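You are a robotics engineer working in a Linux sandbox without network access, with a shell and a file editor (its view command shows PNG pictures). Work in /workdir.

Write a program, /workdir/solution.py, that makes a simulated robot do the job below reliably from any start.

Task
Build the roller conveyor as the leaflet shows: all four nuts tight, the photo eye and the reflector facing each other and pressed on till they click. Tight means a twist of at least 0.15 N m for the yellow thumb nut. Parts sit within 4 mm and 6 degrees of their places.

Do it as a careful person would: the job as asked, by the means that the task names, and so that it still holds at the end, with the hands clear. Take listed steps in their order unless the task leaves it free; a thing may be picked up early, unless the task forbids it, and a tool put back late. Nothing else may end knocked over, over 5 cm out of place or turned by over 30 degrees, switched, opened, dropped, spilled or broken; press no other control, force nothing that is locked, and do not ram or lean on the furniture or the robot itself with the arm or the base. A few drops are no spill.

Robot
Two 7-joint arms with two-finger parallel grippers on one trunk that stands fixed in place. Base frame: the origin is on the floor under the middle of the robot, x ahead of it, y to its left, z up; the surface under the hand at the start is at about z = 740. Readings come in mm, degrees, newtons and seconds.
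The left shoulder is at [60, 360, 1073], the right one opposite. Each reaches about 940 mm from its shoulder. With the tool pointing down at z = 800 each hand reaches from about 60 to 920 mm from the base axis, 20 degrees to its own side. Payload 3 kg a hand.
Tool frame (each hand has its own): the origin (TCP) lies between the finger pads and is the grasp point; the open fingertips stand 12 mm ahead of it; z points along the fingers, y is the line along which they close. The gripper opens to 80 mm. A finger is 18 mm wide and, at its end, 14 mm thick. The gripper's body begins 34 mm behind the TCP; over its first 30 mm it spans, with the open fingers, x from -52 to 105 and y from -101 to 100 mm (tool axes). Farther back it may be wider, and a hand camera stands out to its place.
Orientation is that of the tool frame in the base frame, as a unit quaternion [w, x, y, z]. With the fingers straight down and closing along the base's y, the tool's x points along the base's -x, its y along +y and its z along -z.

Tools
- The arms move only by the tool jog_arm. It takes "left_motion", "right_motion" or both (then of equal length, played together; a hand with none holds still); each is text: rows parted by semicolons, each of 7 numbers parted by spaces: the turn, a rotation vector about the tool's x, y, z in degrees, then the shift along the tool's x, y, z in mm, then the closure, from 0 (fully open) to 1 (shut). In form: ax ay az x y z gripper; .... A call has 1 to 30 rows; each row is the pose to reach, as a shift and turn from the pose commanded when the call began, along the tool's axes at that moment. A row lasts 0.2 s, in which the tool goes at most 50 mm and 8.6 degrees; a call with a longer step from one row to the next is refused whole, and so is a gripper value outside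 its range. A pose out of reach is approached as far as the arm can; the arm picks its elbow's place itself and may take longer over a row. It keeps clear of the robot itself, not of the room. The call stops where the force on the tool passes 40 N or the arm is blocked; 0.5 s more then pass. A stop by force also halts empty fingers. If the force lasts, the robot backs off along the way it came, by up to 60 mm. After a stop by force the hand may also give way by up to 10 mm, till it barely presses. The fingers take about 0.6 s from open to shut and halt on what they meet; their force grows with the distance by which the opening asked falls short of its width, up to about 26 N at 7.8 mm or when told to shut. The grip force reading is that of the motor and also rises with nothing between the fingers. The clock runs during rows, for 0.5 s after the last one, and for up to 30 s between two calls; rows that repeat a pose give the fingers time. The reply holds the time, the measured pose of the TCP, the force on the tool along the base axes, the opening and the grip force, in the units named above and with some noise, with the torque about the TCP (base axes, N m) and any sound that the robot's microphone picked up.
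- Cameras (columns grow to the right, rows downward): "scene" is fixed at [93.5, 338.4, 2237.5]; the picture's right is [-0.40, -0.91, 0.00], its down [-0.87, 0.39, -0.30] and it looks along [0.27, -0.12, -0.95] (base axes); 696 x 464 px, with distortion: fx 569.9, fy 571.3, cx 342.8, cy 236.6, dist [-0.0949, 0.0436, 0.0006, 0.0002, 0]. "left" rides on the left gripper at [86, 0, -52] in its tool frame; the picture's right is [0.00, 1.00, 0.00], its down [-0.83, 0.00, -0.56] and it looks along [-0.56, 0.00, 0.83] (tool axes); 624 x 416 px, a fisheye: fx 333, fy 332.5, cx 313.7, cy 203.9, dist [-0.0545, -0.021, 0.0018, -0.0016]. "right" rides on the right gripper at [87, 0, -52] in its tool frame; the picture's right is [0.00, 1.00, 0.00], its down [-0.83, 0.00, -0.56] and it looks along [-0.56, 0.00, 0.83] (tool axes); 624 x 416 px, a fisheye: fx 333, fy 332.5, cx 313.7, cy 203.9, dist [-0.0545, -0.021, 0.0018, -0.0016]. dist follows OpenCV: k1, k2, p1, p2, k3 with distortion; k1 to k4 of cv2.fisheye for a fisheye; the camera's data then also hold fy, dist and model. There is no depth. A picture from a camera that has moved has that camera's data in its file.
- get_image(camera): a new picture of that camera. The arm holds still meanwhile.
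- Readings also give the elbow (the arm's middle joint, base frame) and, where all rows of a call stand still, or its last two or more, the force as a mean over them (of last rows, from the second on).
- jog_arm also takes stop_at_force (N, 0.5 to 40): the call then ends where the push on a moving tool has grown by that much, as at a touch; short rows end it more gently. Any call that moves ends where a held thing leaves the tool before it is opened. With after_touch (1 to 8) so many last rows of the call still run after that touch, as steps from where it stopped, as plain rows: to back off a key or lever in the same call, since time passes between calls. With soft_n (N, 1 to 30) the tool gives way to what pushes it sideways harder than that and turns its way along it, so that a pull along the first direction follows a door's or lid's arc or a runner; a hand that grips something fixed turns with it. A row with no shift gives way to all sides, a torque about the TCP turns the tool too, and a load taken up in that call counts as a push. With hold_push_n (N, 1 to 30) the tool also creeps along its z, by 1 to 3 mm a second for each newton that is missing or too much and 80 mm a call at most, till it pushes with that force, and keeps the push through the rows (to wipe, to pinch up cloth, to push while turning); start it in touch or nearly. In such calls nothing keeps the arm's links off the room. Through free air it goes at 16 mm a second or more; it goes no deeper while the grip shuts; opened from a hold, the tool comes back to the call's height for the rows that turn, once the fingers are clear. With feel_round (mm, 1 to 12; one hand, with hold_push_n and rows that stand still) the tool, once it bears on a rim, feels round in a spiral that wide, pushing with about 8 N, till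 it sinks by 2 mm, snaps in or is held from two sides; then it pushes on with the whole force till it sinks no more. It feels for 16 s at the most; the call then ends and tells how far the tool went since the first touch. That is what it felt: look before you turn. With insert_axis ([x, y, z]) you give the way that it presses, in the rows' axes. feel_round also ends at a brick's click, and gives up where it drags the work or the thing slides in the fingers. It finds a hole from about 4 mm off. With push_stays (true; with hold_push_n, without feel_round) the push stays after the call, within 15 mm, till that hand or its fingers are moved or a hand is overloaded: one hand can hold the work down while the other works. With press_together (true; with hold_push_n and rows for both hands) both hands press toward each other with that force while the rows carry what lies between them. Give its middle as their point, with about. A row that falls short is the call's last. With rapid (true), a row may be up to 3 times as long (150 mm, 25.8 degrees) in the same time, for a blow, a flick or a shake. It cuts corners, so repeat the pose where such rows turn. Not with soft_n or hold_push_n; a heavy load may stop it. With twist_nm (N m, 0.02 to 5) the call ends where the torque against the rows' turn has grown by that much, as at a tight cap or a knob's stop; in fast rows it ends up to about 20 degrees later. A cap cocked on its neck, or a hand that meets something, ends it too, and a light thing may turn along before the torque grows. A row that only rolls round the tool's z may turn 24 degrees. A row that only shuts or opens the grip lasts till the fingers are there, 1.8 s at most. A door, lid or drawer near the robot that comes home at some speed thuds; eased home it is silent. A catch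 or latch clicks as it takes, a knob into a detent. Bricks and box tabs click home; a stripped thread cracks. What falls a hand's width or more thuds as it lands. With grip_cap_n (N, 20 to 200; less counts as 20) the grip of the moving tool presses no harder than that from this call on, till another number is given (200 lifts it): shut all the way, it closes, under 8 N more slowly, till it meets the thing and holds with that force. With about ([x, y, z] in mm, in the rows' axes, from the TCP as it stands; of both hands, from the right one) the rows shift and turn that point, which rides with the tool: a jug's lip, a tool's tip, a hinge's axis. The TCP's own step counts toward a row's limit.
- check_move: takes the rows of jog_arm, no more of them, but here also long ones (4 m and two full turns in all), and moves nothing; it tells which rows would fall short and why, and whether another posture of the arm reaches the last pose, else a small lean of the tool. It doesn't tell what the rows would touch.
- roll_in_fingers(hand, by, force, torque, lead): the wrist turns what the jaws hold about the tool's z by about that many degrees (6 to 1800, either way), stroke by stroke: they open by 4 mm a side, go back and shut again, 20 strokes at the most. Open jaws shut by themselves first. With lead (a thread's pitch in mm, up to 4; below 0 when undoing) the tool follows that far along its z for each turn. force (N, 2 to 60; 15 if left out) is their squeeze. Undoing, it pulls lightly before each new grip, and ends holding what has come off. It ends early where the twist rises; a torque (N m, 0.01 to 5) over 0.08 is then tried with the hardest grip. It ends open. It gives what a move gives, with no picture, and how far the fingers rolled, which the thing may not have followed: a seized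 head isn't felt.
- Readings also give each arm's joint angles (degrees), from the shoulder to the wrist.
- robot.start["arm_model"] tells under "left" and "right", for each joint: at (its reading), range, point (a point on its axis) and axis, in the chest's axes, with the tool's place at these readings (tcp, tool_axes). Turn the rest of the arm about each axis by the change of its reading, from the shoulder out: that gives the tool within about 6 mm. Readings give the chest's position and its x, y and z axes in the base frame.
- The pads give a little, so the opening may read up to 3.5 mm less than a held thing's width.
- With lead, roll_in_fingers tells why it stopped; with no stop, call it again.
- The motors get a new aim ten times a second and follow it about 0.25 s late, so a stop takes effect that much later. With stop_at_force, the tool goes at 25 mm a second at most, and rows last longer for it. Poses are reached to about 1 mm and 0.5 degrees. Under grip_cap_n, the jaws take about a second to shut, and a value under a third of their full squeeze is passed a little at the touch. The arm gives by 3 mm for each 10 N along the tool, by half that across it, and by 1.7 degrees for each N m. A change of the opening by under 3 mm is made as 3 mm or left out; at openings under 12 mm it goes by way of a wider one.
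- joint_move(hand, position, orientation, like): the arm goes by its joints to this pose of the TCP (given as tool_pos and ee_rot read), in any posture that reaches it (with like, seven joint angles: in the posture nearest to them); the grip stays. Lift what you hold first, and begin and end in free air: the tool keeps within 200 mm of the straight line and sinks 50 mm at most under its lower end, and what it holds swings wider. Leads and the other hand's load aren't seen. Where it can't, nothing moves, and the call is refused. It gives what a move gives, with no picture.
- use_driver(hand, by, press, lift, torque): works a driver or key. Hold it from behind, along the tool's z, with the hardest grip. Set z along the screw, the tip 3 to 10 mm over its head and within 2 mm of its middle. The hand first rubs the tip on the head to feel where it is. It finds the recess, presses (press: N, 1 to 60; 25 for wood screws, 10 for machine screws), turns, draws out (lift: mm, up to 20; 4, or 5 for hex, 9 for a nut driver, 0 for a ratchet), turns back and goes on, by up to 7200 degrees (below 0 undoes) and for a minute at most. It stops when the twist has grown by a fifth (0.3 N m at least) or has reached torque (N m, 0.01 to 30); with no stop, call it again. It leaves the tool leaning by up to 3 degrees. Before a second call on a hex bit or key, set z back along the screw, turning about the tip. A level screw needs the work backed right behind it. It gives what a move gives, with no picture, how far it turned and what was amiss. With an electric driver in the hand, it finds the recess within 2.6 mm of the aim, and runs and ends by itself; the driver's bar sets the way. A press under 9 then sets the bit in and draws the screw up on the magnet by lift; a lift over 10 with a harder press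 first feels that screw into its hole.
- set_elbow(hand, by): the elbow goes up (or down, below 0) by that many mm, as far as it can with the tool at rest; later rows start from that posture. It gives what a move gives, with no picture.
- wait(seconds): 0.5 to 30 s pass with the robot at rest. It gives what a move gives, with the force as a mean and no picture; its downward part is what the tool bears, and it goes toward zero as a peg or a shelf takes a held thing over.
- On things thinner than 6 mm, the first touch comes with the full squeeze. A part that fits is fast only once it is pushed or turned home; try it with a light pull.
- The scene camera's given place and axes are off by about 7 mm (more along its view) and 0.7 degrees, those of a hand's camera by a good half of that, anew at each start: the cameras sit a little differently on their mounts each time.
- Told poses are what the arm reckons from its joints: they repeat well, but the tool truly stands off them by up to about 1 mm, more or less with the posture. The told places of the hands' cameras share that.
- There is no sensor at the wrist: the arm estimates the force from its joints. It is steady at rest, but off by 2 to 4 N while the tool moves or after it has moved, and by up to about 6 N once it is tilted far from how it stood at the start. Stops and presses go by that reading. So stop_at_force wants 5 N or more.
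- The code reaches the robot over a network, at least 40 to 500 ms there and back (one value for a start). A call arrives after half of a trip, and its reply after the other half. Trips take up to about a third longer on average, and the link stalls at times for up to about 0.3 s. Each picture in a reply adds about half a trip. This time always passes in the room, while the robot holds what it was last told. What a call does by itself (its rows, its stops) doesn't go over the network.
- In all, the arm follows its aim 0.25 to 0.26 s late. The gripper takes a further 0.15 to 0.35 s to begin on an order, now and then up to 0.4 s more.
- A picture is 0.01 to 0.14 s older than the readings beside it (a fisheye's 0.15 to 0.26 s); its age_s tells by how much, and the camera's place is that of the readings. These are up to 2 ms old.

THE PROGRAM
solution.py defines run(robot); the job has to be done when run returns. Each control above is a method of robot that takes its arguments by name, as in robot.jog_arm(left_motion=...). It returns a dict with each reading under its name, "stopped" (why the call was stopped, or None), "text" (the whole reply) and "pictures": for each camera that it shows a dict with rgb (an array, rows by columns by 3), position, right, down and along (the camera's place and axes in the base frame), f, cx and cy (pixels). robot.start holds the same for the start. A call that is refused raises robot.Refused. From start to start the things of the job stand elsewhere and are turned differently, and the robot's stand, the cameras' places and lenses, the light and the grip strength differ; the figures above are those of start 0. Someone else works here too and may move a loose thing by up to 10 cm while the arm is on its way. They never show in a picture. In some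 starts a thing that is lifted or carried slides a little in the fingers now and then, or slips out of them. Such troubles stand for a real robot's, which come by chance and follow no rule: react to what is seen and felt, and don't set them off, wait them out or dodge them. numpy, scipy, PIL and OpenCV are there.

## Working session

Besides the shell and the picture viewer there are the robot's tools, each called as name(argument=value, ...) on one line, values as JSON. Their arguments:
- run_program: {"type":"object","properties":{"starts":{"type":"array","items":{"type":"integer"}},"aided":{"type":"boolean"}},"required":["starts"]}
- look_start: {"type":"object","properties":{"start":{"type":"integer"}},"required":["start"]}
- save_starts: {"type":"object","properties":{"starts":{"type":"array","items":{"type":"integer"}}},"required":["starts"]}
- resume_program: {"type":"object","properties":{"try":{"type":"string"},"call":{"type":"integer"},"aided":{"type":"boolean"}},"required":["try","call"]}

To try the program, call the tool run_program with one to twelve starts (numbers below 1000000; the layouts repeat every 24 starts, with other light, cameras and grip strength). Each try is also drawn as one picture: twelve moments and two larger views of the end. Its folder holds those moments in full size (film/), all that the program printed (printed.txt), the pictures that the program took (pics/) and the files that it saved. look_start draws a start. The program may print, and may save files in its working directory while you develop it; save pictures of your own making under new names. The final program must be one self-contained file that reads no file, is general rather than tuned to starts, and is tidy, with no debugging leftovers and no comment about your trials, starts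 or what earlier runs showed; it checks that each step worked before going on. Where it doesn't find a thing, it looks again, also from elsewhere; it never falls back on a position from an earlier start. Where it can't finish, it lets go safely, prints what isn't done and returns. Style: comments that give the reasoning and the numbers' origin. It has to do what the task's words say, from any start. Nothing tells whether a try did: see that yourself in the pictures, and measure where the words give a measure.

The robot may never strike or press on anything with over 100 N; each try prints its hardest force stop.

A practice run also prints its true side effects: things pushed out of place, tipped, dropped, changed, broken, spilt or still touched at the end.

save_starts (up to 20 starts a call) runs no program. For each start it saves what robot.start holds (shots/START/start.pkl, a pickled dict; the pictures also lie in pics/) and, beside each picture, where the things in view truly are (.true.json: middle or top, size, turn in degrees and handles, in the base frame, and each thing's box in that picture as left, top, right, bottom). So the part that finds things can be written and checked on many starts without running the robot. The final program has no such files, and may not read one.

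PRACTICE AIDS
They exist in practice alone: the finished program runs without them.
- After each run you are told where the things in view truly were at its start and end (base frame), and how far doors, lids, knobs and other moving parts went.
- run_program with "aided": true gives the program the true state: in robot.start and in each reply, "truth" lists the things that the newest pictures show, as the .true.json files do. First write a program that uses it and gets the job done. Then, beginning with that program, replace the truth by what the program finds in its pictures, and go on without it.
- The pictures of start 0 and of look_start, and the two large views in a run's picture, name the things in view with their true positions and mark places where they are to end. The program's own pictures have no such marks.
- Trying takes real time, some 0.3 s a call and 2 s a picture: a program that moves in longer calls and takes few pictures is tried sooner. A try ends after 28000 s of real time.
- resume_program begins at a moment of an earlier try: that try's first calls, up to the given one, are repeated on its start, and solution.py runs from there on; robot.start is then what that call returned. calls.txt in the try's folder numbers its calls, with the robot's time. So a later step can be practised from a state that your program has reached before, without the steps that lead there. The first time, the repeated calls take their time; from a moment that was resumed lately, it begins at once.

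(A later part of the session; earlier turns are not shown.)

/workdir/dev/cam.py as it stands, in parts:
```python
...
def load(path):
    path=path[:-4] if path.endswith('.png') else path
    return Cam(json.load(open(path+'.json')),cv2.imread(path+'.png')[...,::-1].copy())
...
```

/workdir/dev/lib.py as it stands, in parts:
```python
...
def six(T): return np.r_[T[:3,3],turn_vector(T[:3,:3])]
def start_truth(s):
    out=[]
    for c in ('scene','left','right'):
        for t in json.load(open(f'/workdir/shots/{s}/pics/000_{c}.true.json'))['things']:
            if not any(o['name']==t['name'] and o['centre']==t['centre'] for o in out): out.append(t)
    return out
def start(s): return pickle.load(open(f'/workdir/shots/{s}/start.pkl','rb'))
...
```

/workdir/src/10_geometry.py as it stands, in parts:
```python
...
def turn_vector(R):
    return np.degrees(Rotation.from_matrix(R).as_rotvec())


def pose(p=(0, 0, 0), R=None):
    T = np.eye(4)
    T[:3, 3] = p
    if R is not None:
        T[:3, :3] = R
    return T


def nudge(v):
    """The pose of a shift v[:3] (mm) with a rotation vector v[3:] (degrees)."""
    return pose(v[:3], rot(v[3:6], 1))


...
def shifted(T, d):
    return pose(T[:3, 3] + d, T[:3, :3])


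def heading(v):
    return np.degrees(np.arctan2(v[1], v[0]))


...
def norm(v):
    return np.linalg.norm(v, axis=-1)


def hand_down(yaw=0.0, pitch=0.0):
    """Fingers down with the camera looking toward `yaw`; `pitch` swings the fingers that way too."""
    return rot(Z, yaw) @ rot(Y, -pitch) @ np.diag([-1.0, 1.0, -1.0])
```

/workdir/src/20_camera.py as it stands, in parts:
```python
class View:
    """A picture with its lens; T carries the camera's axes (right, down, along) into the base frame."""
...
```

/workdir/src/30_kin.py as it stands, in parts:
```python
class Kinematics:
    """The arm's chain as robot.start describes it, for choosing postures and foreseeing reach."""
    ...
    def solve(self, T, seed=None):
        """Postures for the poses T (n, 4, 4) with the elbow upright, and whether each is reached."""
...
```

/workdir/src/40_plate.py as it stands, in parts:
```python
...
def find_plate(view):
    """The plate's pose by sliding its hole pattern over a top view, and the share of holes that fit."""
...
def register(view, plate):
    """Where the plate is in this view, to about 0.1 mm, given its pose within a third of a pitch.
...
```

```bash
cd /workdir; cat > dev/t4.py <<'EOF'
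exec(open('/workdir/dev/lib.py').read())
R=pickle.load(open('/workdir/dev/plates.pkl','rb'))
def calib(obs,freez=False):
    P0=obs[0][1]
    def plate(x): return pose((x[0],x[1],BENCH+PLATE_LEVEL+x[3]),rot(Z,x[2]))
    def err(x):
        E=nudge(x[4:]); P=plate(x)
        r=[six(inv(P)@T@E@inv(T)@Q)/[.4,.4,.4,.15,.15,.08] for T,Q in obs]
        return np.r_[np.ravel(r),x[3]/(50 if freez else .5),x[4:]/[4,4,8,.4,.4,.4]]
    f=least_squares(err,np.r_[P0[:2,3],0,0,np.zeros(6)],loss='soft_l1')
    return f.x,f.fun[:-7].reshape(-1,6)*[.4,.4,.4,.15,.15,.08]
allr={}
for s,L in R.items():
    out=[]
    for side in ('left','right'):
        sel=[l for l in L if l[1]==side and l[6]>0.3 and l[7]>4]
        x,r=calib([(l[2],l[5]) for l in sel],True)
        for l,rr in zip(sel,r): allr.setdefault(l[0],[]).append(rr)
        out.append(x)
    print(s,out[0][:4],out[1][:4]-out[0][:4],out[0][4:],out[1][4:])
for k in sorted(allr): print(k,np.median(allr[k],0),np.std(allr[k],0))
EOF
python3 dev/t4.py
```

```text
0 [565.14  55.18  -0.07   0.13] [ 1.05 -0.47 -0.04  0.45] [-0.9   1.06  1.49  0.51 -0.02  0.16] [-1.89  4.61  2.88  0.04 -0.12  0.09]
1 [614.1    5.42   0.1   -0.26] [ 0.43 -0.48 -0.16  1.16] [-2.5  -0.26  2.5  -0.37  0.14  0.11] [-1.51 -2.9   2.86  0.12  0.16 -0.12]
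2 [664.81   4.64  -0.06   0.5 ] [ 0.06 -0.04  0.23  0.36] [ 5.21 -1.5  -1.63 -0.15  0.15 -0.38] [ 1.75 -1.52  0.9   0.49 -0.06  0.11]
3 [514.41   5.01  -0.13   0.48] [ 1.29 -0.06  0.11  0.88] [-0.45 -2.26  5.55 -0.13  0.05  0.08] [-1.58 -2.17  4.84  0.37 -0.12 -0.36]
4 [514.81   4.78  -0.02   0.34] [ 0.01 -1.1   0.03  0.05] [ 1.93  0.89 -1.11 -0.03  0.17  0.08] [ 0.59 -0.21  2.29  0.01  0.   -0.34]
5 [515.25   5.11   0.09  -0.37] [-0.97  0.42  0.    1.51] [ 0.79  1.16 -9.87  0.13 -0.07  0.27] [-2.7  -1.6   0.85 -0.3   0.03  0.18]
6 [563.83  56.46  -0.04  -0.63] [ 0.44 -0.34  0.05  2.15] [ 1.62 -3.07 12.12 -0.08  0.3   0.27] [ 2.01 -0.43 -1.82 -0.32 -0.18  0.2 ]
7 [515.41   5.46   0.06  -0.5 ] [-0.11  0.13  0.17  1.92] [-1.13  0.63  1.77 -0.03  0.01  0.29] [ 2.62  4.38  0.44  0.01  0.08 -0.21]
8 [565.02  54.93  -0.02  -0.3 ] [ 0.14 -0.07 -0.11  2.  ] [-8.2  -2.6  -1.99 -0.21 -0.2   0.32] [ 2.06  1.95 -5.27 -0.22 -0.22 -0.23]
9 [614.58  54.84  -0.03  -0.48] [ 1.67  1.81  0.04 -0.12] [-0.44 -0.37  2.3  -0.64  0.39 -0.06] [-0.9  -0.59  4.57 -0.46 -0.41  0.  ]
10 [665.19 -45.38   0.25  -0.2 ] [ 0.69  0.5  -0.19  1.96] [ 0.92 -0.25 -0.65 -0.05  0.19 -0.37] [ 1.96  2.24 -4.66 -0.24  0.57 -0.57]
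11 [664.46  55.06   0.14   0.69] [ 1.26 -0.31 -0.17  0.45] [  1.22  -1.44 -10.35   0.21  -0.06   0.04] [ 0.04  1.27 -1.62  0.2  -0.06 -0.16]
12 [565.36 -43.56   0.02   0.11] [-0.71 -0.91  0.03  1.15] [-0.83 -0.7  -9.51 -0.01  0.6   0.2 ] [ -0.99   1.32 -14.53   0.03  -0.01  -0.26]
13 [664.97   5.04   0.34  -0.27] [-0.33  0.09 -0.5   1.34] [-3.22  0.02 -3.97 -0.39 -0.29 -0.03] [-1.46 -3.47 -3.87 -0.24  0.2   0.33]
14 [615.32  54.42   0.17   0.9 ] [-0.39  0.46 -0.14  0.44] [ 1.62 -1.75  4.14 -0.12  0.01  0.26] [-2.42 -4.06 -1.03  0.21 -0.16  0.05]
15 [664.92   4.38   0.03   0.24] [-0.55 -0.02 -0.08  2.04] [ 1.13  1.14  9.32 -0.13  0.3  -0.08] [-2.95  3.31  0.04 -0.11 -0.13  0.12]
16 [615.6  -45.28   0.04  -0.09] [-0.11  0.88  0.01  2.14] [ 4.33 -0.71 -4.62 -0.08  0.24  0.06] [-0.97  1.89 -3.95 -0.24 -0.21 -0.18]
17 [615.14   5.37  -0.1   -0.15] [-0.02 -0.12  0.09  2.26] [ 1.51 -0.62 -0.55  0.44  0.18  0.16] [ 3.95 -0.93 16.4  -0.04  0.28 -0.14]
19 [665.64 -44.47   0.04  -0.62] [ 0.46  0.03 -0.01  1.41] [-0.58 -0.5   1.74 -0.14 -0.11 -0.09] [ 2.54  1.49  3.07  0.12  0.36 -0.  ]
20 [563.88 -45.19  -0.3   -1.71] [0.42 0.38 0.34 2.34] [ -0.72  -5.37 -13.69   0.5    0.27  -0.08] [-3.46 -4.15  5.84  0.33  0.28 -0.13]
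21 [614.64 -44.96   0.12  -1.74] [-0.24 -0.66  0.02  3.05] [ 2.63 -1.4   4.39 -0.4   0.   -0.13] [-1.35  3.55 -0.72 -0.   -0.11 -0.1 ]
22 [615.67   4.65  -0.01  -0.21] [-0.75  0.86  0.1   1.47] [ 1.22 -0.94  0.03  0.06  0.25  0.09] [ 5.19  1.52  9.36  0.03  0.47 -0.01]
23 [564.84  55.3   -0.14  -0.75] [-0.09  0.47  0.2   1.95] [ 0.17 -2.52 -9.4   0.18  0.14  0.06] [ 2.04  5.34  0.06  0.18  0.11 -0.22]
2 [-0.09 -0.54 -0.24 -0.03  0.02 -0.01] [0.27 0.68 0.29 0.1  0.09 0.05]
3 [0.04 0.03 0.11 0.03 0.04 0.  ] [0.24 0.11 0.35 0.11 0.11 0.06]
4 [-0.02 -0.    0.1   0.03  0.03 -0.05] [0.18 0.34 0.14 0.04 0.08 0.07]
5 [-0.01  0.03 -0.09  0.04 -0.05 -0.08] [0.19 2.23 0.24 0.07 0.07 0.06]
6 [-0.01  0.26  0.07  0.    0.06  0.14] [0.11 0.29 0.22 0.06 0.06 0.08]
7 [ 0.04  0.08  0.05  0.04 -0.08  0.02] [0.22 0.27 0.26 0.06 0.06 0.04]
10 [-0.06 -0.07 -0.05  0.04  0.05  0.04] [0.25 0.16 0.26 0.07 0.17 0.04]
11 [0.02 0.05 0.07 0.01 0.   0.01] [0.16 5.   0.19 0.07 0.07 0.05]
12 [-0.03  0.05  0.04  0.01  0.03 -0.04] [0.16 0.13 0.19 0.04 0.04 0.07]
13 [-0.01  0.02 -0.07  0.02 -0.08 -0.08] [0.19 2.46 0.19 0.07 0.09 0.06]
14 [-0.09  0.16  0.11 -0.05  0.    0.03] [0.15 0.24 0.24 0.05 0.08 0.04]
15 [-0.07 -0.26  0.1   0.04 -0.07 -0.  ] [0.24 0.38 0.24 0.05 0.06 0.04]
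16 [ 0.39 -0.05 -0.17  0.06  0.07  0.03] [0.41 0.31 0.4  0.03 0.1  0.03]
```

```bash
cd /workdir; python3 -c "
exec(open('dev/lib.py').read())
for t in start_truth(0): print(t)
st=start(0); print(st.keys()); print(st['text'][:1500])
"; sed -n 1,12p runs/008_start0/calls.txt; cat runs/008_start0/printed.txt | head
```

```text
{'name': 'grey roller', 'centre': [755.0, 474.0, 751.0], 'size': [22.0, 114.0, 22.0], 'yaw': 166.0, 'tilt': 0, 'foot_top_z': [740.0, 762.0], 'box': [180, 197, 221, 209]}
{'name': 'grey roller', 'centre': [534.0, -408.0, 751.0], 'size': [22.0, 114.0, 22.0], 'yaw': 159.0, 'tilt': 0, 'foot_top_z': [740.0, 762.0], 'box': [498, 151, 538, 159]}
{'name': 'grey roller', 'centre': [626.0, 326.0, 759.0], 'size': [22.0, 114.0, 22.0], 'yaw': -90.0, 'tilt': 4, 'foot_top_z': [748.0, 771.0]}
{'name': 'grey roller', 'centre': [541.0, 483.0, 751.0], 'size': [22.0, 114.0, 22.0], 'yaw': -25.0, 'tilt': 81, 'foot_top_z': [738.0, 763.0], 'box': [202, 269, 238, 279]}
{'name': 'grey roller', 'centre': [597.0, -150.0, 759.0], 'size': [22.0, 114.0, 22.0], 'yaw': -88.0, 'tilt': 3, 'foot_top_z': [747.0, 771.0], 'box': [418, 151, 439, 185]}
{'name': 'blue roller', 'centre': [595.0, 391.0, 759.0], 'size': [22.0, 114.0, 22.0], 'yaw': -90.0, 'tilt': 3, 'foot_top_z': [747.0, 771.0]}
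{'name': 'grey roller', 'centre': [480.0, -199.0, 751.0], 'size': [22.0, 114.0, 22.0], 'yaw': -143.0, 'tilt': 0, 'foot_top_z': [740.0, 762.0], 'box': [452, 185, 472, 215]}
{'name': 'blue roller', 'centre': [761.0, -308.0, 751.0], 'size': [22.0, 114.0, 22.0], 'yaw': 16.0, 'tilt': 0, 'foot_top_z': [740.0, 762.0]}
{'name': 'white guide rail', 'centre': [319.0, 144.0, 748.0], 'size': [296.0, 14.0, 16.0], 'yaw': -91.0, 'tilt': 0, 'foot_top_z': [740.0, 756.0], 'box': [348, 276, 426, 313]}
{'name': 'white guide rail', 'centre': [437.0, 62.0, 748.0], 'size': [296.0, 14.0, 16.0], 'yaw': -92.0, 'tilt': 0, 'foot_top_z': [740.0, 756.0], 'box': [339, 227, 434, 268]}
{'name': 'red end stop', 'centre': [397.0, -172.0, 764.0], 'size': [20.0, 116.0, 48.0], 'yaw': -176.0, 'tilt': 0, 'foot_top_z': [740.0, 788.0], 'box': [449, 213, 488, 239]}
{'name': 'yellow thumb nut', 'centre': [471.0, 257.0, 748.0], 'size': [26.0, 24.0, 16.0], 'yaw': 10.0, 'tilt': 0, 'foot_top_z': [740.0, 756.0]}
{'name': 'yellow thumb nut', 'centre': [394.0, 300.0, 748.0], 'size': [26.0, 24.0, 16.0], 'yaw': -38.0, 'tilt': 0, 'foot_top_z': [740.0, 756.0], 'box': [303, 292, 313, 303]}
{'name': 'yellow thumb nut', 'centre': [431.0, 448.0, 748.0], 'size': [26.0, 24.0, 16.0], 'yaw': 47.0, 'tilt': 0, 'foot_top_z': [740.0, 756.0], 'box': [245, 302, 256, 312]}
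{'name': 'yellow thumb nut', 'centre': [373.0, 177.0, 748.0], 'size': [26.0, 24.0, 16.0], 'yaw': -38.0, 'tilt': 0, 'foot_top_z': [740.0, 756.0], 'box': [350, 281, 359, 292]}
{'name': 'black photo eye', 'centre': [329.0, -81.0, 752.0], 'size': [24.0, 28.0, 42.0], 'yaw': 20.0, 'tilt': 90, 'foot_top_z': [740.0, 764.0], 'box': [439, 255, 458, 273]}
dict_keys(['stopped', 'text', 't', 'left_tool_pos', 'left_ee_rot', 'left_ft_force', 'left_moment', 'left_width', 'left_grasp_force', 'left_joint angles', 'left_elbow', 'right_tool_pos', 'right_ee_rot', 'right_ft_force', 'right_moment', 'right_width', 'right_grasp_force', 'right_joint angles', 'right_elbow', 'chest position', 'chest axes', 'pictures', 'arm_model'])
t: 0.0
left_tool_pos: [454.5, 358.3, 1029.7]
left_ee_rot: [0.0, 0.0, 1.0, 0.0]
left_ft_force: [0.0, 0.0, 0.0]
left_moment: [0.0, 0.0, 0.0]
left_width: 79.9
left_grasp_force: 0.2
left_joint angles: [1.3, -23.9, -1.1, 149.9, -0.5, 54.0, 0.7]
left_elbow: [7.1, 363.0, 1395.1]
right_tool_pos: [519.6, -43.2, 1120.4]
right_ee_rot: [0.0, 0.0, 1.0, 0.0]
right_ft_force: [0.0, 0.0, 0.0]
right_moment: [0.0, 0.0, 0.0]
right_width: 79.9
right_grasp_force: 0.2
right_joint angles: [27.5, -0.1, 7.0, 111.2, 0.0, 68.8, 34.6]
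right_elbow: [128.1, -313.0, 1388.9]
chest position: [-0.1, 0.0, 1073.1]
chest axes: [[1.0, 0.0, 0.0], [0.0, 1.0, 0.0], [0.0, 0.0, 1.0]]
1 2.6 s joint_move
2 4.3 s joint_move
3 4.5 s get_image
4 7.1 s joint_move
5 7.3 s get_image
6 10.0 s joint_move
7 10.2 s get_image
8 15.7 s joint_move
9 15.9 s get_image
10 18.6 s joint_move
11 18.9 s get_image
12 21.6 s joint_move
```

```bash
cd /workdir; cat > src/35_arm.py <<'EOF'
class Setback(Exception):
    """A step did not go as planned; a fresh look and another try may mend it."""


class Arm:
    """One arm with its hand and camera. Poses are in the base frame, less this arm's own bias."""

    def __init__(self, robot, side):
        start = robot.start
        self.robot, self.side = robot, side
        self.kin = Kinematics(start["arm_model"][side], pose(start["chest position"], np.array(start["chest axes"]).T))
        self.bias = np.zeros(3)
        self.closure = 0.0
        self.read(start)
        self.told_mount = inv(self.T) @ View(start["pictures"][side]).told
        self.mount = self.told_mount.copy()

    def read(self, reply):
        w, x, y, z = reply[self.side + "_ee_rot"]
        self.T = pose(np.add(reply[self.side + "_tool_pos"], self.bias), Rotation.from_quat([x, y, z, w]).as_matrix())
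        self.q = np.array(reply[self.side + "_joint angles"], float)
        self.force = np.array(reply[self.side + "_ft_force"], float)
        self.width = float(reply[self.side + "_width"])
        self.reply = reply
        return reply["stopped"]

    def play(self, rows, **options):
        text = "; ".join(" ".join(f"{v:.3f}" for v in row) for row in rows)
        return self.read(self.robot.jog_arm(**{self.side + "_motion": text}, **options))

    def glide(self, T, speed=100.0, **options):
        """A straight move at `speed` mm/s, where a degree counts as 4 mm; returns why it stopped, if it did.

        Rows count from the commanded pose and are reckoned here from the measured one, so
        repeating a move takes out what is left of its error."""
        while True:
            step = inv(self.T) @ T
            whole = np.r_[turn_vector(step[:3, :3]), step[:3, 3]]
            n = int(max(norm(whole[3:]), 4 * norm(whole[:3])) / (0.2 * speed)) + 1
            stopped = self.play([np.r_[whole * k / n, self.closure] for k in range(1, min(n, 30) + 1)], **options)
            if stopped or n <= 30:
                return stopped

    def move(self, T, speed=100.0, **options):
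        stopped = self.glide(T, speed, **options)
        if stopped:
            raise Setback(f"the {self.side} arm was stopped: {stopped}")

    def settle(self, T):
        for _ in range(3):
            step = inv(self.T) @ T
            if norm(step[:3, 3]) < 0.15 and norm(turn_vector(step[:3, :3])) < 0.06:
                break
            self.move(T, 50)

    def swing(self, T, q):
        """Through free air by the joints, into the posture q."""
        x, y, z, w = Rotation.from_matrix(T[:3, :3]).as_quat()
        stopped = self.read(self.robot.joint_move(hand=self.side, position=(T[:3, 3] - self.bias).tolist(),
                                                  orientation=[w, x, y, z], like=np.asarray(q).tolist()))
        if stopped:
            raise Setback(f"the {self.side} arm was stopped: {stopped}")

    def fingers(self, opening):
        self.closure = 1 - opening / 80
        self.play([np.r_[np.zeros(6), self.closure]] * 2)

    def look(self):
        view = View(self.robot.get_image(camera=self.side)["pictures"][self.side])
        view.tool = shifted(view.told @ inv(self.told_mount), self.bias)
        view.T = view.tool @ self.mount
        view.opening = self.width
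        return view
EOF
cat >> src/40_plate.py <<'EOF'


def fit_mount(sightings):
    """The plate's pose and the camera's error on its mount, from (camera pose, plate as it seemed) pairs.

    The scales are the scatter of single sightings and, for the mount, what the task says of it."""
    def plate(x):
        return pose(x[:3], rot(Z, x[3]))

    def error(x):
        misses = [inv(plate(x)) @ T @ nudge(x[4:]) @ inv(T) @ seen for T, seen in sightings]
        misses = [np.r_[M[:3, 3] / 0.3, turn_vector(M[:3, :3]) / 0.1] for M in misses]
        return np.r_[np.ravel(misses), (x[2] - BENCH - PLATE_LEVEL) / 2, x[4:] / [3, 3, 7, 0.3, 0.3, 0.3]]

    first = sightings[0][1]
    x = least_squares(error, np.r_[first[:3, 3], heading(first[:3, 0]), np.zeros(6)], loss="soft_l1").x
    return plate(x), nudge(x[4:])
EOF
cat > dev/base.py <<'EOF'
import glob,pickle,time
for f in sorted(glob.glob('/workdir/src/[0-9]*.py')): exec(compile(open(f).read(),f,'exec'))
np.set_printoptions(suppress=True,precision=2,linewidth=170)
def six(T): return np.r_[T[:3,3],turn_vector(T[:3,:3])]
CAM=np.array([86,0,-52.])
def go(a,T):
    q,ok=a.kin.solve(T[None]); 
    if not ok[0]: print('unreach',T[:3,3])
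    a.swing(T,q[0])
def camgo(a,c,yaw,pitch):
    R=hand_down(yaw,pitch); go(a,pose(np.array(c)-R@CAM,R))
def park(a): go(a,pose((400,380 if a.side=='left' else -380,1100),hand_down(0,-10)))
def calibrate(a,c):
    V=[]
    sg=1 if a.side=='left' else -1
    camgo(a,(c[0]-40,c[1]+20*sg,1020),0,-22); V.append(a.look())
    for yaw in (-70,0,70):
        go(a,pose((c[0]-40,c[1]+20*sg,950),hand_down(yaw))); V.append(a.look())
    camgo(a,(c[0]-210,c[1],960),0,18); V.append(a.look())
    P,E=fit_mount([(v.T,find_plate(v)[0]) for v in V])
    a.mount=a.mount@E
    return P
class Resumed:
    def __init__(s,robot,n):
        s.r=robot; s.start=dict(pickle.load(open(f'/workdir/shots/{n}/start.pkl','rb')))
    def __getattr__(s,k): return getattr(s.r,k)
def arms(robot,n,state=None):
    r=Resumed(robot,n); A=[Arm(r,s) for s in ('left','right')]
    if state:
        st=pickle.load(open(state,'rb'))
        for a in A: a.mount,a.bias=st[a.side]
        o=robot.wait(seconds=0.5)
        for a in A: a.read(o); a.closure=0 if a.width>78 else 1-a.width/80
        return A[0],A[1],st['plate']
    return A
def tell(a,tag,P=None):
    T=a.T if P is None else inv(P)@a.T
    t=a.reply['text']; extra=[l for l in t.split('\n') if l and not l.startswith(('left_','right_','t:','chest'))]
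    print(tag,T[:3,3],'F',a.force,'M',np.array(a.reply[a.side+'_moment']),'w',a.width,'g',a.reply[a.side+'_grasp_force'],'t',a.reply['t'],'|',a.reply['stopped'],'|',' '.join(extra)[:300])
def local(a,P):
    v=a.look(); Q,n=register(v,P)
    print('  reg',n,None if Q is None else six(inv(P)@Q))
    return (P if Q is None else Q),v
EOF
cat > solution.py <<'EOF'
exec(open('/workdir/dev/base.py').read())
def run(robot):
    L,R=arms(robot,0)
    park(R); PL=calibrate(L,(565,55)); park(L); PR=calibrate(R,(565,55))
    P=pose((*(PL[:2,3]+PR[:2,3])/2,BENCH+PLATE_LEVEL),rot(Z,(heading(PL[:3,0])+heading(PR[:3,0]))/2))
    L.bias=P[:3,3]-PL[:3,3]; R.bias=P[:3,3]-PR[:3,3]
    print(six(P),L.bias,R.bias)
    pickle.dump({'plate':P,'left':(L.mount,L.bias),'right':(R.mount,R.bias)},open('state.pkl','wb'))
    park(R)
    # roller trial: grey roller at 534,-408 yaw 159 -> axis 69
    a=R
    G=pose((534,-408,755),hand_down(69-180))
    G=pose((534,-408,755),hand_down(69))
    go(a,shifted(G,120*Z)); tell(a,'above')
    a.fingers(50); tell(a,'open50'); a.look()
    a.move(shifted(G,30*Z)); tell(a,'30'); a.settle(shifted(G,30*Z)); tell(a,'settled')
    a.glide(G,50,stop_at_force=10); tell(a,'down')
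    a.fingers(0); tell(a,'shut'); a.look()
    a.move(shifted(G,150*Z)); tell(a,'lift'); a.look()
    S=P@pose((0,SLOT_Y[1],49.5+4),hand_down(0))
    go(a,shifted(S,70*Z)); tell(a,'over',P)
    a.move(shifted(S,20*Z)); tell(a,'20',P)
    Q,v=local(a,P); S=Q@pose((0,SLOT_Y[1],49.5+4),hand_down(0))
    a.settle(shifted(S,20*Z)); tell(a,'20s',Q)
    a.glide(shifted(S,-3*Z),25,stop_at_force=8); tell(a,'in',Q); a.look()
    a.fingers(29); tell(a,'rel',Q)
    a.move(shifted(S,40*Z)); tell(a,'up',Q); a.look()
EOF
```

```text
(no output)
```

run_program(starts=[0])

```text
start 0: the program ran to its end; ended at 74 s after 46 calls; force stops 0; side effects: none; picture: runs/010_start0/film.png
truly, at the start (base frame, mm): grey roller middle [755.0, 474.0, 751.0], turned 166.0 degrees; grey roller middle [534.0, -408.0, 751.0], turned 159.0 degrees; grey roller middle [626.0, 326.0, 759.0], turned -90.0 degrees; grey roller middle [541.0, 483.0, 751.0], turned -25.0 degrees; grey roller middle [597.0, -150.0, 759.0], turned -88.0 degrees; blue roller middle [595.0, 391.0, 759.0], turned -90.0 degrees; grey roller middle [480.0, -199.0, 751.0], turned -143.0 degrees; blue roller middle [761.0, -308.0, 751.0], turned 16.0 degrees; white guide rail middle [319.0, 144.0, 748.0], turned -91.0 degrees; white guide rail middle [437.0, 62.0, 748.0], turned -92.0 degrees; red end stop middle [397.0, -172.0, 764.0], turned -176.0 degrees; yellow thumb nut middle [471.0, 257.0, 748.0], turned 10.0 degrees; yellow thumb nut middle [394.0, 300.0, 748.0], turned -38.0 degrees; yellow thumb nut middle [431.0, 448.0, 748.0], turned 47.0 degrees; yellow thumb nut middle [373.0, 177.0, 748.0], turned -38.0 degrees; black photo eye middle [329.0, -81.0, 752.0], turned 20.0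 degrees
truly, at the end (base frame, mm): grey roller middle [755.0, 474.0, 751.0], turned 166.0 degrees; grey roller middle [565.0, 167.0, 802.0], turned 90.0 degrees; grey roller middle [626.0, 326.0, 759.0], turned -90.0 degrees; grey roller middle [541.0, 483.0, 751.0], turned -25.0 degrees; grey roller middle [597.0, -150.0, 759.0], turned -88.0 degrees; blue roller middle [595.0, 391.0, 759.0], turned -90.0 degrees; grey roller middle [480.0, -199.0, 751.0], turned -143.0 degrees; blue roller middle [761.0, -308.0, 751.0], turned 16.0 degrees; white guide rail middle [319.0, 144.0, 748.0], turned -91.0 degrees; white guide rail middle [437.0, 62.0, 748.0], turned -92.0 degrees; red end stop middle [397.0, -172.0, 764.0], turned -176.0 degrees; yellow thumb nut middle [471.0, 257.0, 748.0], turned 10.0 degrees; yellow thumb nut middle [394.0, 300.0, 748.0], turned -38.0 degrees; yellow thumb nut middle [431.0, 448.0, 748.0], turned 47.0 degrees; yellow thumb nut middle [373.0, 177.0, 748.0], turned -38.0 degrees; black photo eye middle [329.0, -81.0, 752.0], turned 20.0 degrees
[565.77  55.42 751.3    0.     0.    -0.08] [ 0.32 -0.01  0.24] [-0.32  0.01 -1.12]
above [ 534.38 -408.39  874.98] F [-0.3  0.1  1.1] M [-0.05  0.04 -0.05] w 79.9 g 0.1 t 46.4 | None | 
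open50 [ 533.28 -407.99  874.68] F [0.  0.1 0.5] M [ 0.12  0.01 -0.01] w 50.0 g 0.0 t 48.0 | None | right joints allow a turn about the tool's z of: [200.0, -140.0]
30 [ 534.88 -407.59  785.58] F [0.2 0.4 1.8] M [-0.09 -0.01  0.  ] w 50.0 g 0.0 t 50.1 | None | right joints allow a turn about the tool's z of: [240.0, -180.0]
settled [ 533.58 -408.29  785.08] F [0.3 0.  1.5] M [-0.03  0.17 -0.04] w 50.0 g 0.1 t 53.0 | None | right joints allow a turn about the tool's z of: [240.0, -180.0]
down [ 534.88 -407.69  754.88] F [-0.6 -0.3  1.8] M [-0.04  0.03  0.15] w 50.0 g 0.1 t 54.9 | None | right joints allow a turn about the tool's z of: [240.0, -180.0]
shut [ 534.68 -407.79  754.78] F [-0.7 -0.2  1.8] M [-0.03  0.    0.15] w 20.7 g 25.5 t 57.0 | None | right joints allow a turn about the tool's z of: [240.0, -180.0]
lift [ 532.58 -407.99  904.78] F [ 0.9  0.7 -1. ] M [-0.07  0.19  0.05] w 20.7 g 25.7 t 59.7 | None | right joints allow a turn about the tool's z of: [190.0, -130.0]
over [  0.15 112.3  123.08] F [-0.4 -0.3  1.2] M [-0.02 -0.1  -0.1 ] w 20.7 g 25.9 t 63.9 | None | 
20 [  0.15 112.1   74.18] F [-1.1  0.5  1.6] M [-0.17 -0.05  0.13] w 20.7 g 26.0 t 65.2 | None | right joints allow a turn about the tool's z of: [90.0, -280.0]
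  reg 169 [-0.31 -0.08  0.04 -0.01 -0.05 -0.14]
20s [ -0.15 111.77  74.16] F [-0.6  1.2  1.3] M [-0.19  0.05  0.  ] w 20.7 g 25.9 t 68.7 | None | right joints allow a turn about the tool's z of: [90.0, -280.0]
in [  0.14 111.97  54.56] F [-2.1 -0.1  2.1] M [-0.13 -0.12  0.13] w 20.7 g 26.1 t 70.6 | stopped in row 5 (right hand): the force on the tool changed by as much as was asked; the commanded pose now lies on the row's line, as far along as the tool got | right joints allow a turn about the tool's z of: [90.0, -280.0] stopped in row 5 (right hand): the force on the tool changed by as much as was asked; the commanded pose now lies on the row's line, as far along as the tool got
rel [  0.14 111.87  54.46] F [-1.6  0.4  1.6] M [-0.13 -0.06  0.06] w 28.9 g 0.1 t 72.5 | None | right joints allow a turn about the tool's z of: [90.0, -280.0]
up [  0.07 112.17  93.56] F [-2.1  1.6  0.4] M [-0.21 -0.13 -0.02] w 28.9 g 0.0 t 73.8 | None | right joints allow a turn about the tool's z of: [90.0, -280.0]
```

```bash
cd /workdir; cp runs/010_start0/state.pkl dev/state0.pkl; cat runs/010_start0/calls.txt | tail -26 | tr '\n' ';'; cat > solution.py <<'EOF'
exec(open('/workdir/dev/base.py').read())
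def run(robot):
    L,R,P=arms(robot,0,'/workdir/dev/state0.pkl')
    a=R
    G=P@pose((0,0,130),hand_down(0))
    go(a,shifted(G,50*Z))
    def err(tag,G): 
        d=a.T@inv(G); print(tag,a.T[:3,3]-G[:3,3],turn_vector(d[:3,:3]),a.reply['t'])
    err('jm',shifted(G,50*Z))
    a.move(G); err('down',G)
    a.read(robot.wait(seconds=1)); err('wait',G)
    for i in range(6): a.move(G,50); err('again',G)
    for d in ([0,0,-5],[0,0,-5],[1,0,0],[1,0,0],[-1,0,0],[-1,0,0],[0,1,0],[0,1,0],[0,-1,0],[0,-1,0],[0,0,1],[0,0,1],[0,0,-1],[0,0,-1]):
        T0=a.T.copy(); a.move(shifted(T0,d)); err(str(d),T0)
    for d in (.3,.3,-.3,-.3):
        T0=a.T.copy(); a.move(T0@pose(R=rot(Z,d))); err(str(d),T0)
EOF
```

```text
21 37.5 s joint_move;22 37.8 s get_image;23 43.8 s joint_move;24 46.4 s joint_move;25 48.0 s jog_arm;26 48.2 s get_image;27 50.1 s jog_arm;28 51.1 s jog_arm;29 52.0 s jog_arm;30 53.0 s jog_arm;31 54.9 s jog_arm;32 57.0 s jog_arm;33 57.2 s get_image;34 59.7 s jog_arm;35 59.9 s get_image;36 63.9 s joint_move;37 65.2 s jog_arm;38 65.5 s get_image;39 66.8 s jog_arm;40 67.7 s jog_arm;41 68.7 s jog_arm;42 70.6 s jog_arm;43 70.8 s get_image;44 72.5 s jog_arm;45 73.8 s jog_arm;46 74.0 s get_image;
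```

resume_program(try="010_start0", call=46)

```text
start 0: the program ran to its end; ended at 103 s after 28 calls; force stops 0; side effects: none; picture: runs/011_start0/film.png
truly, at the start (base frame, mm): grey roller middle [755.0, 474.0, 751.0], turned 166.0 degrees; grey roller middle [534.0, -408.0, 751.0], turned 159.0 degrees; grey roller middle [626.0, 326.0, 759.0], turned -90.0 degrees; grey roller middle [541.0, 483.0, 751.0], turned -25.0 degrees; grey roller middle [597.0, -150.0, 759.0], turned -88.0 degrees; blue roller middle [595.0, 391.0, 759.0], turned -90.0 degrees; grey roller middle [480.0, -199.0, 751.0], turned -143.0 degrees; blue roller middle [761.0, -308.0, 751.0], turned 16.0 degrees; white guide rail middle [319.0, 144.0, 748.0], turned -91.0 degrees; white guide rail middle [437.0, 62.0, 748.0], turned -92.0 degrees; red end stop middle [397.0, -172.0, 764.0], turned -176.0 degrees; yellow thumb nut middle [471.0, 257.0, 748.0], turned 10.0 degrees; yellow thumb nut middle [394.0, 300.0, 748.0], turned -38.0 degrees; yellow thumb nut middle [431.0, 448.0, 748.0], turned 47.0 degrees; yellow thumb nut middle [373.0, 177.0, 748.0], turned -38.0 degrees; black photo eye middle [329.0, -81.0, 752.0], turned 20.0 degrees
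truly, at the end (base frame, mm): grey roller middle [755.0, 474.0, 751.0], turned 166.0 degrees; grey roller middle [565.0, 167.0, 802.0], turned 90.0 degrees; grey roller middle [626.0, 326.0, 759.0], turned -90.0 degrees; grey roller middle [541.0, 483.0, 751.0], turned -25.0 degrees; grey roller middle [597.0, -150.0, 759.0], turned -88.0 degrees; blue roller middle [595.0, 391.0, 759.0], turned -90.0 degrees; grey roller middle [480.0, -199.0, 751.0], turned -143.0 degrees; blue roller middle [761.0, -308.0, 751.0], turned 16.0 degrees; white guide rail middle [319.0, 144.0, 748.0], turned -91.0 degrees; white guide rail middle [437.0, 62.0, 748.0], turned -92.0 degrees; red end stop middle [397.0, -172.0, 764.0], turned -176.0 degrees; yellow thumb nut middle [471.0, 257.0, 748.0], turned 10.0 degrees; yellow thumb nut middle [394.0, 300.0, 748.0], turned -38.0 degrees; yellow thumb nut middle [431.0, 448.0, 748.0], turned 47.0 degrees; yellow thumb nut middle [373.0, 177.0, 748.0], turned -38.0 degrees; black photo eye middle [329.0, -81.0, 752.0], turned 20.0 degrees
jm [ 0.21 -0.4   0.28] [-0.11  0.11  0.08] 77.1
down [0.31 0.3  0.18] [-0.11  0.23  0.08] 78.5
wait [ 0.21  0.2  -0.02] [-0.11  0.23  0.08] 80.3
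again [ 0.21 -0.   -0.02] [ 0.46 -0.    0.08] 81.2
again [-0.69  0.8   0.08] [-0.23 -0.11 -0.26] 82.2
again [ 0.51  0.1  -0.22] [ 0.11 -0.34  0.08] 83.2
again [ 0.01 -0.9  -0.12] [-0.   -0.34  0.08] 84.2
again [ 0.11  0.3  -0.02] [-0.23  0.46 -0.03] 85.1
again [ 0.01  0.1  -0.12] [0.23 0.23 0.08] 86.1
[0, 0, -5] [-0.3  0.  -5.2] [ 0.11 -0.   -0.  ] 87.0
[0, 0, -5] [ 0.4  0.  -4.9] [-0.11  0.    0.  ] 88.0
[1, 0, 0] [ 0.8 -0.2  0.4] [ 0.11 -0.   -0.  ] 88.9
[1, 0, 0] [ 0.   0.  -0.2] [-0.11  0.    0.  ] 89.9
[-1, 0, 0] [0.  0.  0.1] [0. 0. 0.] 90.8
[-1, 0, 0] [-1.2  0.4 -0.2] [0. 0. 0.] 91.8
[0, 1, 0] [0.5 0.9 0.3] [ 0.11 -0.   -0.  ] 92.8
[0, 1, 0] [-0.8  0.9 -0.1] [-0.    0.   -0.11] 93.7
[0, -1, 0] [-0.4 -1.3 -0.2] [-0.11 -0.    0.11] 94.7
[0, -1, 0] [ 0.6 -1.2  0. ] [0. 0. 0.] 95.6
[0, 0, 1] [0.2 0.6 1.1] [0. 0. 0.] 96.6
[0, 0, 1] [-0.1 -0.1  1.1] [ 0.11 -0.   -0.  ] 97.5
[0, 0, -1] [ 0.2  0.2 -1.3] [-0.11  0.    0.  ] 98.5
[0, 0, -1] [ 0.  0. -1.] [0. 0. 0.] 99.4
0.3 [0. 0. 0.] [ 0.11  0.   -0.57] 100.4
0.3 [ 0.  -0.1  0. ] [-0.11  0.    0.11] 101.3
-0.3 [0.  0.1 0. ] [0. 0. 0.] 102.3
-0.3 [ 0.  -0.1  0. ] [ 0.   -0.    0.46] 103.2
```

```bash
cd /workdir; cat > solution.py <<'EOF'
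exec(open('/workdir/dev/base.py').read())
def run(robot):
    L,R,P=arms(robot,0,'/workdir/dev/state0.pkl')
    a=R
    G=pose((565,55,900),hand_down(0))
    go(a,G)
    C=G.copy()
    def step(rows,**k):
        nonlocal C
        a.play([np.r_[r,a.closure] for r in rows],**k); r=rows[-1]; C=C@nudge(np.r_[r[3:6],r[:3]])
        d=a.T@inv(C); return np.r_[a.T[:3,3]-C[:3,3],turn_vector(d[:3,:3])]
    for name,seq in (('z.1',[[0,0,0,0,0,.1]]*8),('z+-1',[[0,0,0,0,0,1],[0,0,0,0,0,-1]]*4),('x+-.3',[[0,0,0,.3,0,0],[0,0,0,-.3,0,0]]*4),('z+-10',[[0,0,0,0,0,10],[0,0,0,0,0,-10]]*4),('rz.1',[[0,0,.1,0,0,0]]*8),('zero',[[0]*6]*4)):
        E=np.array([step([np.array(r,float)]) for r in seq]); print(name); print(E.T)
    E=np.array([step([np.array([0,0,0,0,0,s*k*2.]) for k in range(1,6)],stop_at_force=10) for s in (1,-1)*4]); print('saf'); print(E.T)
    E=np.array([step([np.array([0,0,0,0,0,s*min(k,5)*2.]) for k in range(1,9)]) for s in (1,-1)*4]); print('hold'); print(E.T)
EOF
```

```text
(no output)
```

resume_program(try="010_start0", call=46)

```text
start 0: the program ran to its end; ended at 152 s after 62 calls; force stops 0; side effects: none; picture: runs/012_start0/film.png
truly, at the start (base frame, mm): grey roller middle [755.0, 474.0, 751.0], turned 166.0 degrees; grey roller middle [534.0, -408.0, 751.0], turned 159.0 degrees; grey roller middle [626.0, 326.0, 759.0], turned -90.0 degrees; grey roller middle [541.0, 483.0, 751.0], turned -25.0 degrees; grey roller middle [597.0, -150.0, 759.0], turned -88.0 degrees; blue roller middle [595.0, 391.0, 759.0], turned -90.0 degrees; grey roller middle [480.0, -199.0, 751.0], turned -143.0 degrees; blue roller middle [761.0, -308.0, 751.0], turned 16.0 degrees; white guide rail middle [319.0, 144.0, 748.0], turned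 -91.0 degrees; white guide rail middle [437.0, 62.0, 748.0], turned -92.0 degrees; red end stop middle [397.0, -172.0, 764.0], turned -176.0 degrees; yellow thumb nut middle [471.0, 257.0, 748.0], turned 10.0 degrees; yellow thumb nut middle [394.0, 300.0, 748.0], turned -38.0 degrees; yellow thumb nut middle [431.0, 448.0, 748.0], turned 47.0 degrees; yellow thumb nut middle [373.0, 177.0, 748.0], turned -38.0 degrees; black photo eye middle [329.0, -81.0, 752.0], turned 20.0 degrees
truly, at the end (base frame, mm): grey roller middle [755.0, 474.0, 751.0], turned 166.0 degrees; grey roller middle [565.0, 167.0, 802.0], turned 90.0 degrees; grey roller middle [626.0, 326.0, 759.0], turned -90.0 degrees; grey roller middle [541.0, 483.0, 751.0], turned -25.0 degrees; grey roller middle [597.0, -150.0, 759.0], turned -88.0 degrees; blue roller middle [595.0, 391.0, 759.0], turned -90.0 degrees; grey roller middle [480.0, -199.0, 751.0], turned -143.0 degrees; blue roller middle [761.0, -308.0, 751.0], turned 16.0 degrees; white guide rail middle [319.0, 144.0, 748.0], turned -91.0 degrees; white guide rail middle [437.0, 62.0, 748.0], turned -92.0 degrees; red end stop middle [397.0, -172.0, 764.0], turned -176.0 degrees; yellow thumb nut middle [471.0, 257.0, 748.0], turned 10.0 degrees; yellow thumb nut middle [394.0, 300.0, 748.0], turned -38.0 degrees; yellow thumb nut middle [431.0, 448.0, 748.0], turned 47.0 degrees; yellow thumb nut middle [373.0, 177.0, 748.0], turned -38.0 degrees; black photo eye middle [329.0, -81.0, 752.0], turned 20.0 degrees
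z.1
[[ 0.38  0.38  0.38  0.18  0.18  0.18  0.18  0.18]
 [ 0.01  0.01  0.01 -0.09 -0.09 -0.09 -0.09 -0.09]
 [ 0.38  0.48  0.58 -0.32 -0.22 -0.12 -0.02  0.08]
 [ 0.    0.    0.    0.    0.    0.    0.    0.  ]
 [-0.23 -0.23 -0.23 -0.23 -0.23 -0.23 -0.23 -0.23]
 [-0.11 -0.11 -0.11 -0.11 -0.11 -0.11 -0.11 -0.11]]
z+-1
[[ 0.58  0.38  0.58  0.68  0.38  0.48  0.38  0.28]
 [ 0.01  0.41  0.11  0.11  0.11  0.21  0.21  0.11]
 [-0.02  0.18  0.08  0.18  0.18  0.38  0.08  0.58]
 [ 0.    0.    0.    0.    0.    0.    0.    0.  ]
 [-0.23 -0.23 -0.23 -0.23 -0.23 -0.23 -0.23 -0.23]
 [-0.11 -0.11 -0.11 -0.11 -0.11 -0.11 -0.11 -0.11]]
x+-.3
[[-0.22  0.28  0.58  0.28  0.58  0.28  0.58  0.28]
 [ 0.51  0.21  0.21  0.21  0.21  0.21  0.21  0.21]
 [ 0.28  0.18  0.28  0.28  0.28  0.28  0.28  0.28]
 [ 0.    0.    0.    0.    0.    0.    0.    0.  ]
 [-0.23 -0.23 -0.23 -0.23 -0.23 -0.23 -0.23 -0.23]
 [-0.11 -0.11 -0.11 -0.11 -0.11 -0.11 -0.11 -0.11]]
z+-10
[[-0.02 -0.02 -0.12 -0.12  0.08  0.08  0.08 -0.02]
 [-0.49 -0.29 -0.19 -0.59  0.11  0.01  0.01  0.01]
 [ 0.38  0.38  0.18 -0.32  0.18  0.38 -0.12  0.38]
 [ 0.    0.    0.    0.    0.    0.    0.    0.  ]
 [-0.23 -0.23 -0.23 -0.23 -0.23 -0.23 -0.23 -0.23]
 [-0.11 -0.11 -0.11 -0.11 -0.11 -0.11 -0.11 -0.11]]
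rz.1
[[-0.02 -0.02  0.08 -0.02  0.08  0.08  0.08  0.08]
 [ 0.01  0.01  0.01  0.11  0.01  0.01  0.01  0.01]
 [ 0.08  0.18  0.18  0.18  0.18  0.18  0.18  0.18]
 [-0.   -0.   -0.   -0.   -0.   -0.   -0.   -0.  ]
 [-0.23 -0.23 -0.23 -0.23 -0.23 -0.23 -0.23 -0.23]
 [-0.01  0.09  0.19 -0.17 -0.07  0.03  0.13  0.23]]
zero
[[ 0.08  0.08 -0.02  0.08]
 [ 0.01  0.01  0.01  0.01]
 [ 0.18  0.18  0.18  0.18]
 [-0.   -0.   -0.   -0.  ]
 [-0.23 -0.23 -0.23 -0.23]
 [ 0.23  0.23  0.23  0.23]]
saf
[[ 0.38  0.58  0.18  0.38  0.28  0.48  0.18  0.18]
 [-0.19 -0.19  0.11  0.01  0.11  0.01 -0.39 -0.29]
 [-0.32 -0.12 -0.62 -0.12 -0.62  0.08 -0.12 -0.22]
 [-0.12 -0.   -0.12 -0.   -0.12 -0.   -0.12 -0.  ]
 [-0.23 -0.23 -0.23 -0.23 -0.23 -0.23 -0.23 -0.23]
 [ 0.23  0.23  0.23  0.23  0.23  0.23  0.23  0.23]]
hold
[[ 0.28  0.18  0.28  0.18 -0.12 -0.32  0.18  0.28]
 [-0.09 -0.09 -0.19 -0.29  0.11 -0.09  0.01  0.21]
 [ 0.28 -0.32  0.08 -0.12  0.18 -0.12 -0.02  0.08]
 [-0.   -0.   -0.   -0.   -0.   -0.   -0.   -0.  ]
 [-0.23 -0.23 -0.23 -0.23 -0.23 -0.23 -0.23 -0.23]
 [ 0.23  0.23  0.23  0.23  0.23  0.23  0.23  0.23]]
```

```bash
cd /workdir; cat > /tmp/p.py <<'EOF'
s=open('/workdir/src/35_arm.py').read()
a=s.index('    def play'); b=s.index('    def fingers')
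new='''    def play(self, rows, **options):
        text = "; ".join(" ".join(f"{v:.3f}" for v in row) for row in rows)
        return self.read(self.robot.jog_arm(**{self.side + "_motion": text}, **options))

    def glide(self, T, speed=100.0, **options):
        """A straight move at `speed` mm/s, where a degree counts as 4 mm; returns why it stopped, if it did."""
        while True:
            step = inv(self.aim) @ T
            whole = np.r_[turn_vector(step[:3, :3]), step[:3, 3]]
            n = int(max(norm(whole[3:]), 4 * norm(whole[:3])) / (0.2 * speed)) + 1
            rows = [np.r_[whole * k / n, self.closure] for k in range(1, min(n, 30) + 1)]
            stopped = self.play(rows, **options)
            self.aim = self.aim @ nudge(np.r_[rows[-1][3:6], rows[-1][:3]])
            if stopped:
                self.resync()
            if stopped or n <= 30:
                return stopped

    def resync(self):
        """After a call that ended where it chose, the robot counts its rows from about where it stands."""
        turned = norm(turn_vector(self.T[:3, :3] @ self.aim[:3, :3].T)) > 1
        self.aim = pose(self.T[:3, 3], (self.T if turned else self.aim)[:3, :3])

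    def move(self, T, speed=100.0, **options):
        stopped = self.glide(T, speed, **options)
        if stopped:
            raise Setback(f"the {self.side} arm was stopped: {stopped}")

    def settle(self, T, reach=0.3, lean=0.3):
        """Goes to T and takes out the error of some tenths of a mm and a degree that each move leaves."""
        self.move(T, 50)
        for _ in range(6):
            shift, turn = T[:3, 3] - self.T[:3, 3], turn_vector(T[:3, :3] @ self.T[:3, :3].T)
            if norm(shift) < reach and norm(turn) < lean:
                break
            self.move(pose(self.aim[:3, 3] + 0.8 * shift * (norm(shift) >= reach),
                           rot(turn, 0.8 * (norm(turn) >= lean)) @ self.aim[:3, :3]), 50)

    def swing(self, T, q):
        """Through free air by the joints, into the posture q."""
        x, y, z, w = Rotation.from_matrix(T[:3, :3]).as_quat()
        stopped = self.read(self.robot.joint_move(hand=self.side, position=(T[:3, 3] - self.bias).tolist(),
                                                  orientation=[w, x, y, z], like=np.asarray(q).tolist()))
        self.aim = T.copy()
        if stopped:
            self.resync()
            raise Setback(f"the {self.side} arm was stopped: {stopped}")

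'''
s=s[:a]+new+s[b:]
s=s.replace("        self.read(start)\n","        self.read(start)\n        self.aim = self.T.copy()        # the commanded pose, from which the robot counts its rows\n")
open('/workdir/src/35_arm.py','w').write(s)
s=open('/workdir/dev/base.py').read()
s=s.replace("a.read(o); a.closure","a.read(o); a.aim=a.T.copy(); a.closure").replace("if l and not l.startswith(('left_','right_','t:','chest'))]","if l and not l.startswith(('left_','right_','t:','chest','stopped')) and 'joints allow' not in l]").replace("a.reply['stopped'],'|'","(a.reply['stopped'] or '')[:110],'|'")
s+='''
def pick(a,G,opening=50,up=110):
    go(a,shifted(G,up*Z)); a.fingers(opening); a.look()
    a.move(shifted(G,25*Z)); a.glide(G,50,stop_at_force=10); tell(a,'down')
    a.fingers(0); tell(a,'shut'); a.look(); a.move(shifted(G,160*Z))
'''
open('/workdir/dev/base.py','w').write(s)
EOF
python3 /tmp/p.py
cat > solution.py <<'EOF'
exec(open('/workdir/dev/base.py').read())
def run(robot):
    L,R,P=arms(robot,0,'/workdir/dev/state0.pkl')
    R.move(shifted(R.aim,100*Z)); park(R)
    a=L
    # rail at 437,62 heading -92; hand yaw -92 -> camera on the +y side; grip 38 toward camera
    F=pose((437,62,748),rot(Z,-92))
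    G=F@pose((-38,0,7),hand_down(0))
    pick(a,G,34)
    def place(Q): return Q@pose((52,17,57.5+8),rot(Z,-90))@inv(F)@G
    S=place(P); go(a,shifted(S,80*Z)); a.move(shifted(S,27*Z)); Q,v=local(a,P); S=place(Q)
    a.settle(shifted(S,27*Z),lean=.15); tell(a,'over',Q); print(six(inv(S)@a.T)); a.look()
    a.glide(shifted(a.aim,-29*Z),25,stop_at_force=6); tell(a,'in',Q); print(six(inv(S)@a.T)); a.look()
    a.fingers(26); tell(a,'rel',Q); a.move(shifted(a.aim,90*Z)); a.look()
    # nut
    G=pose((373,177,748+6),hand_down(0))
    pick(a,G,45)
    def place(Q): return Q@pose((52,131,73.5+14),hand_down(0))
    S=place(P); go(a,shifted(S,80*Z)); a.move(shifted(S,20*Z)); Q,v=local(a,P); S=place(Q)
    a.settle(shifted(S,20*Z)); tell(a,'over',Q)
    a.glide(shifted(a.aim,-21*Z),15,stop_at_force=5); tell(a,'in',Q); a.look()
    for i in range(2):
        a.read(robot.roll_in_fingers(hand='left',by=1800,force=15,torque=0.25,lead=1.0)); a.resync(); tell(a,'roll',Q); print(a.reply['text'][-500:]); a.look()
EOF
```

```text
(no output)
```

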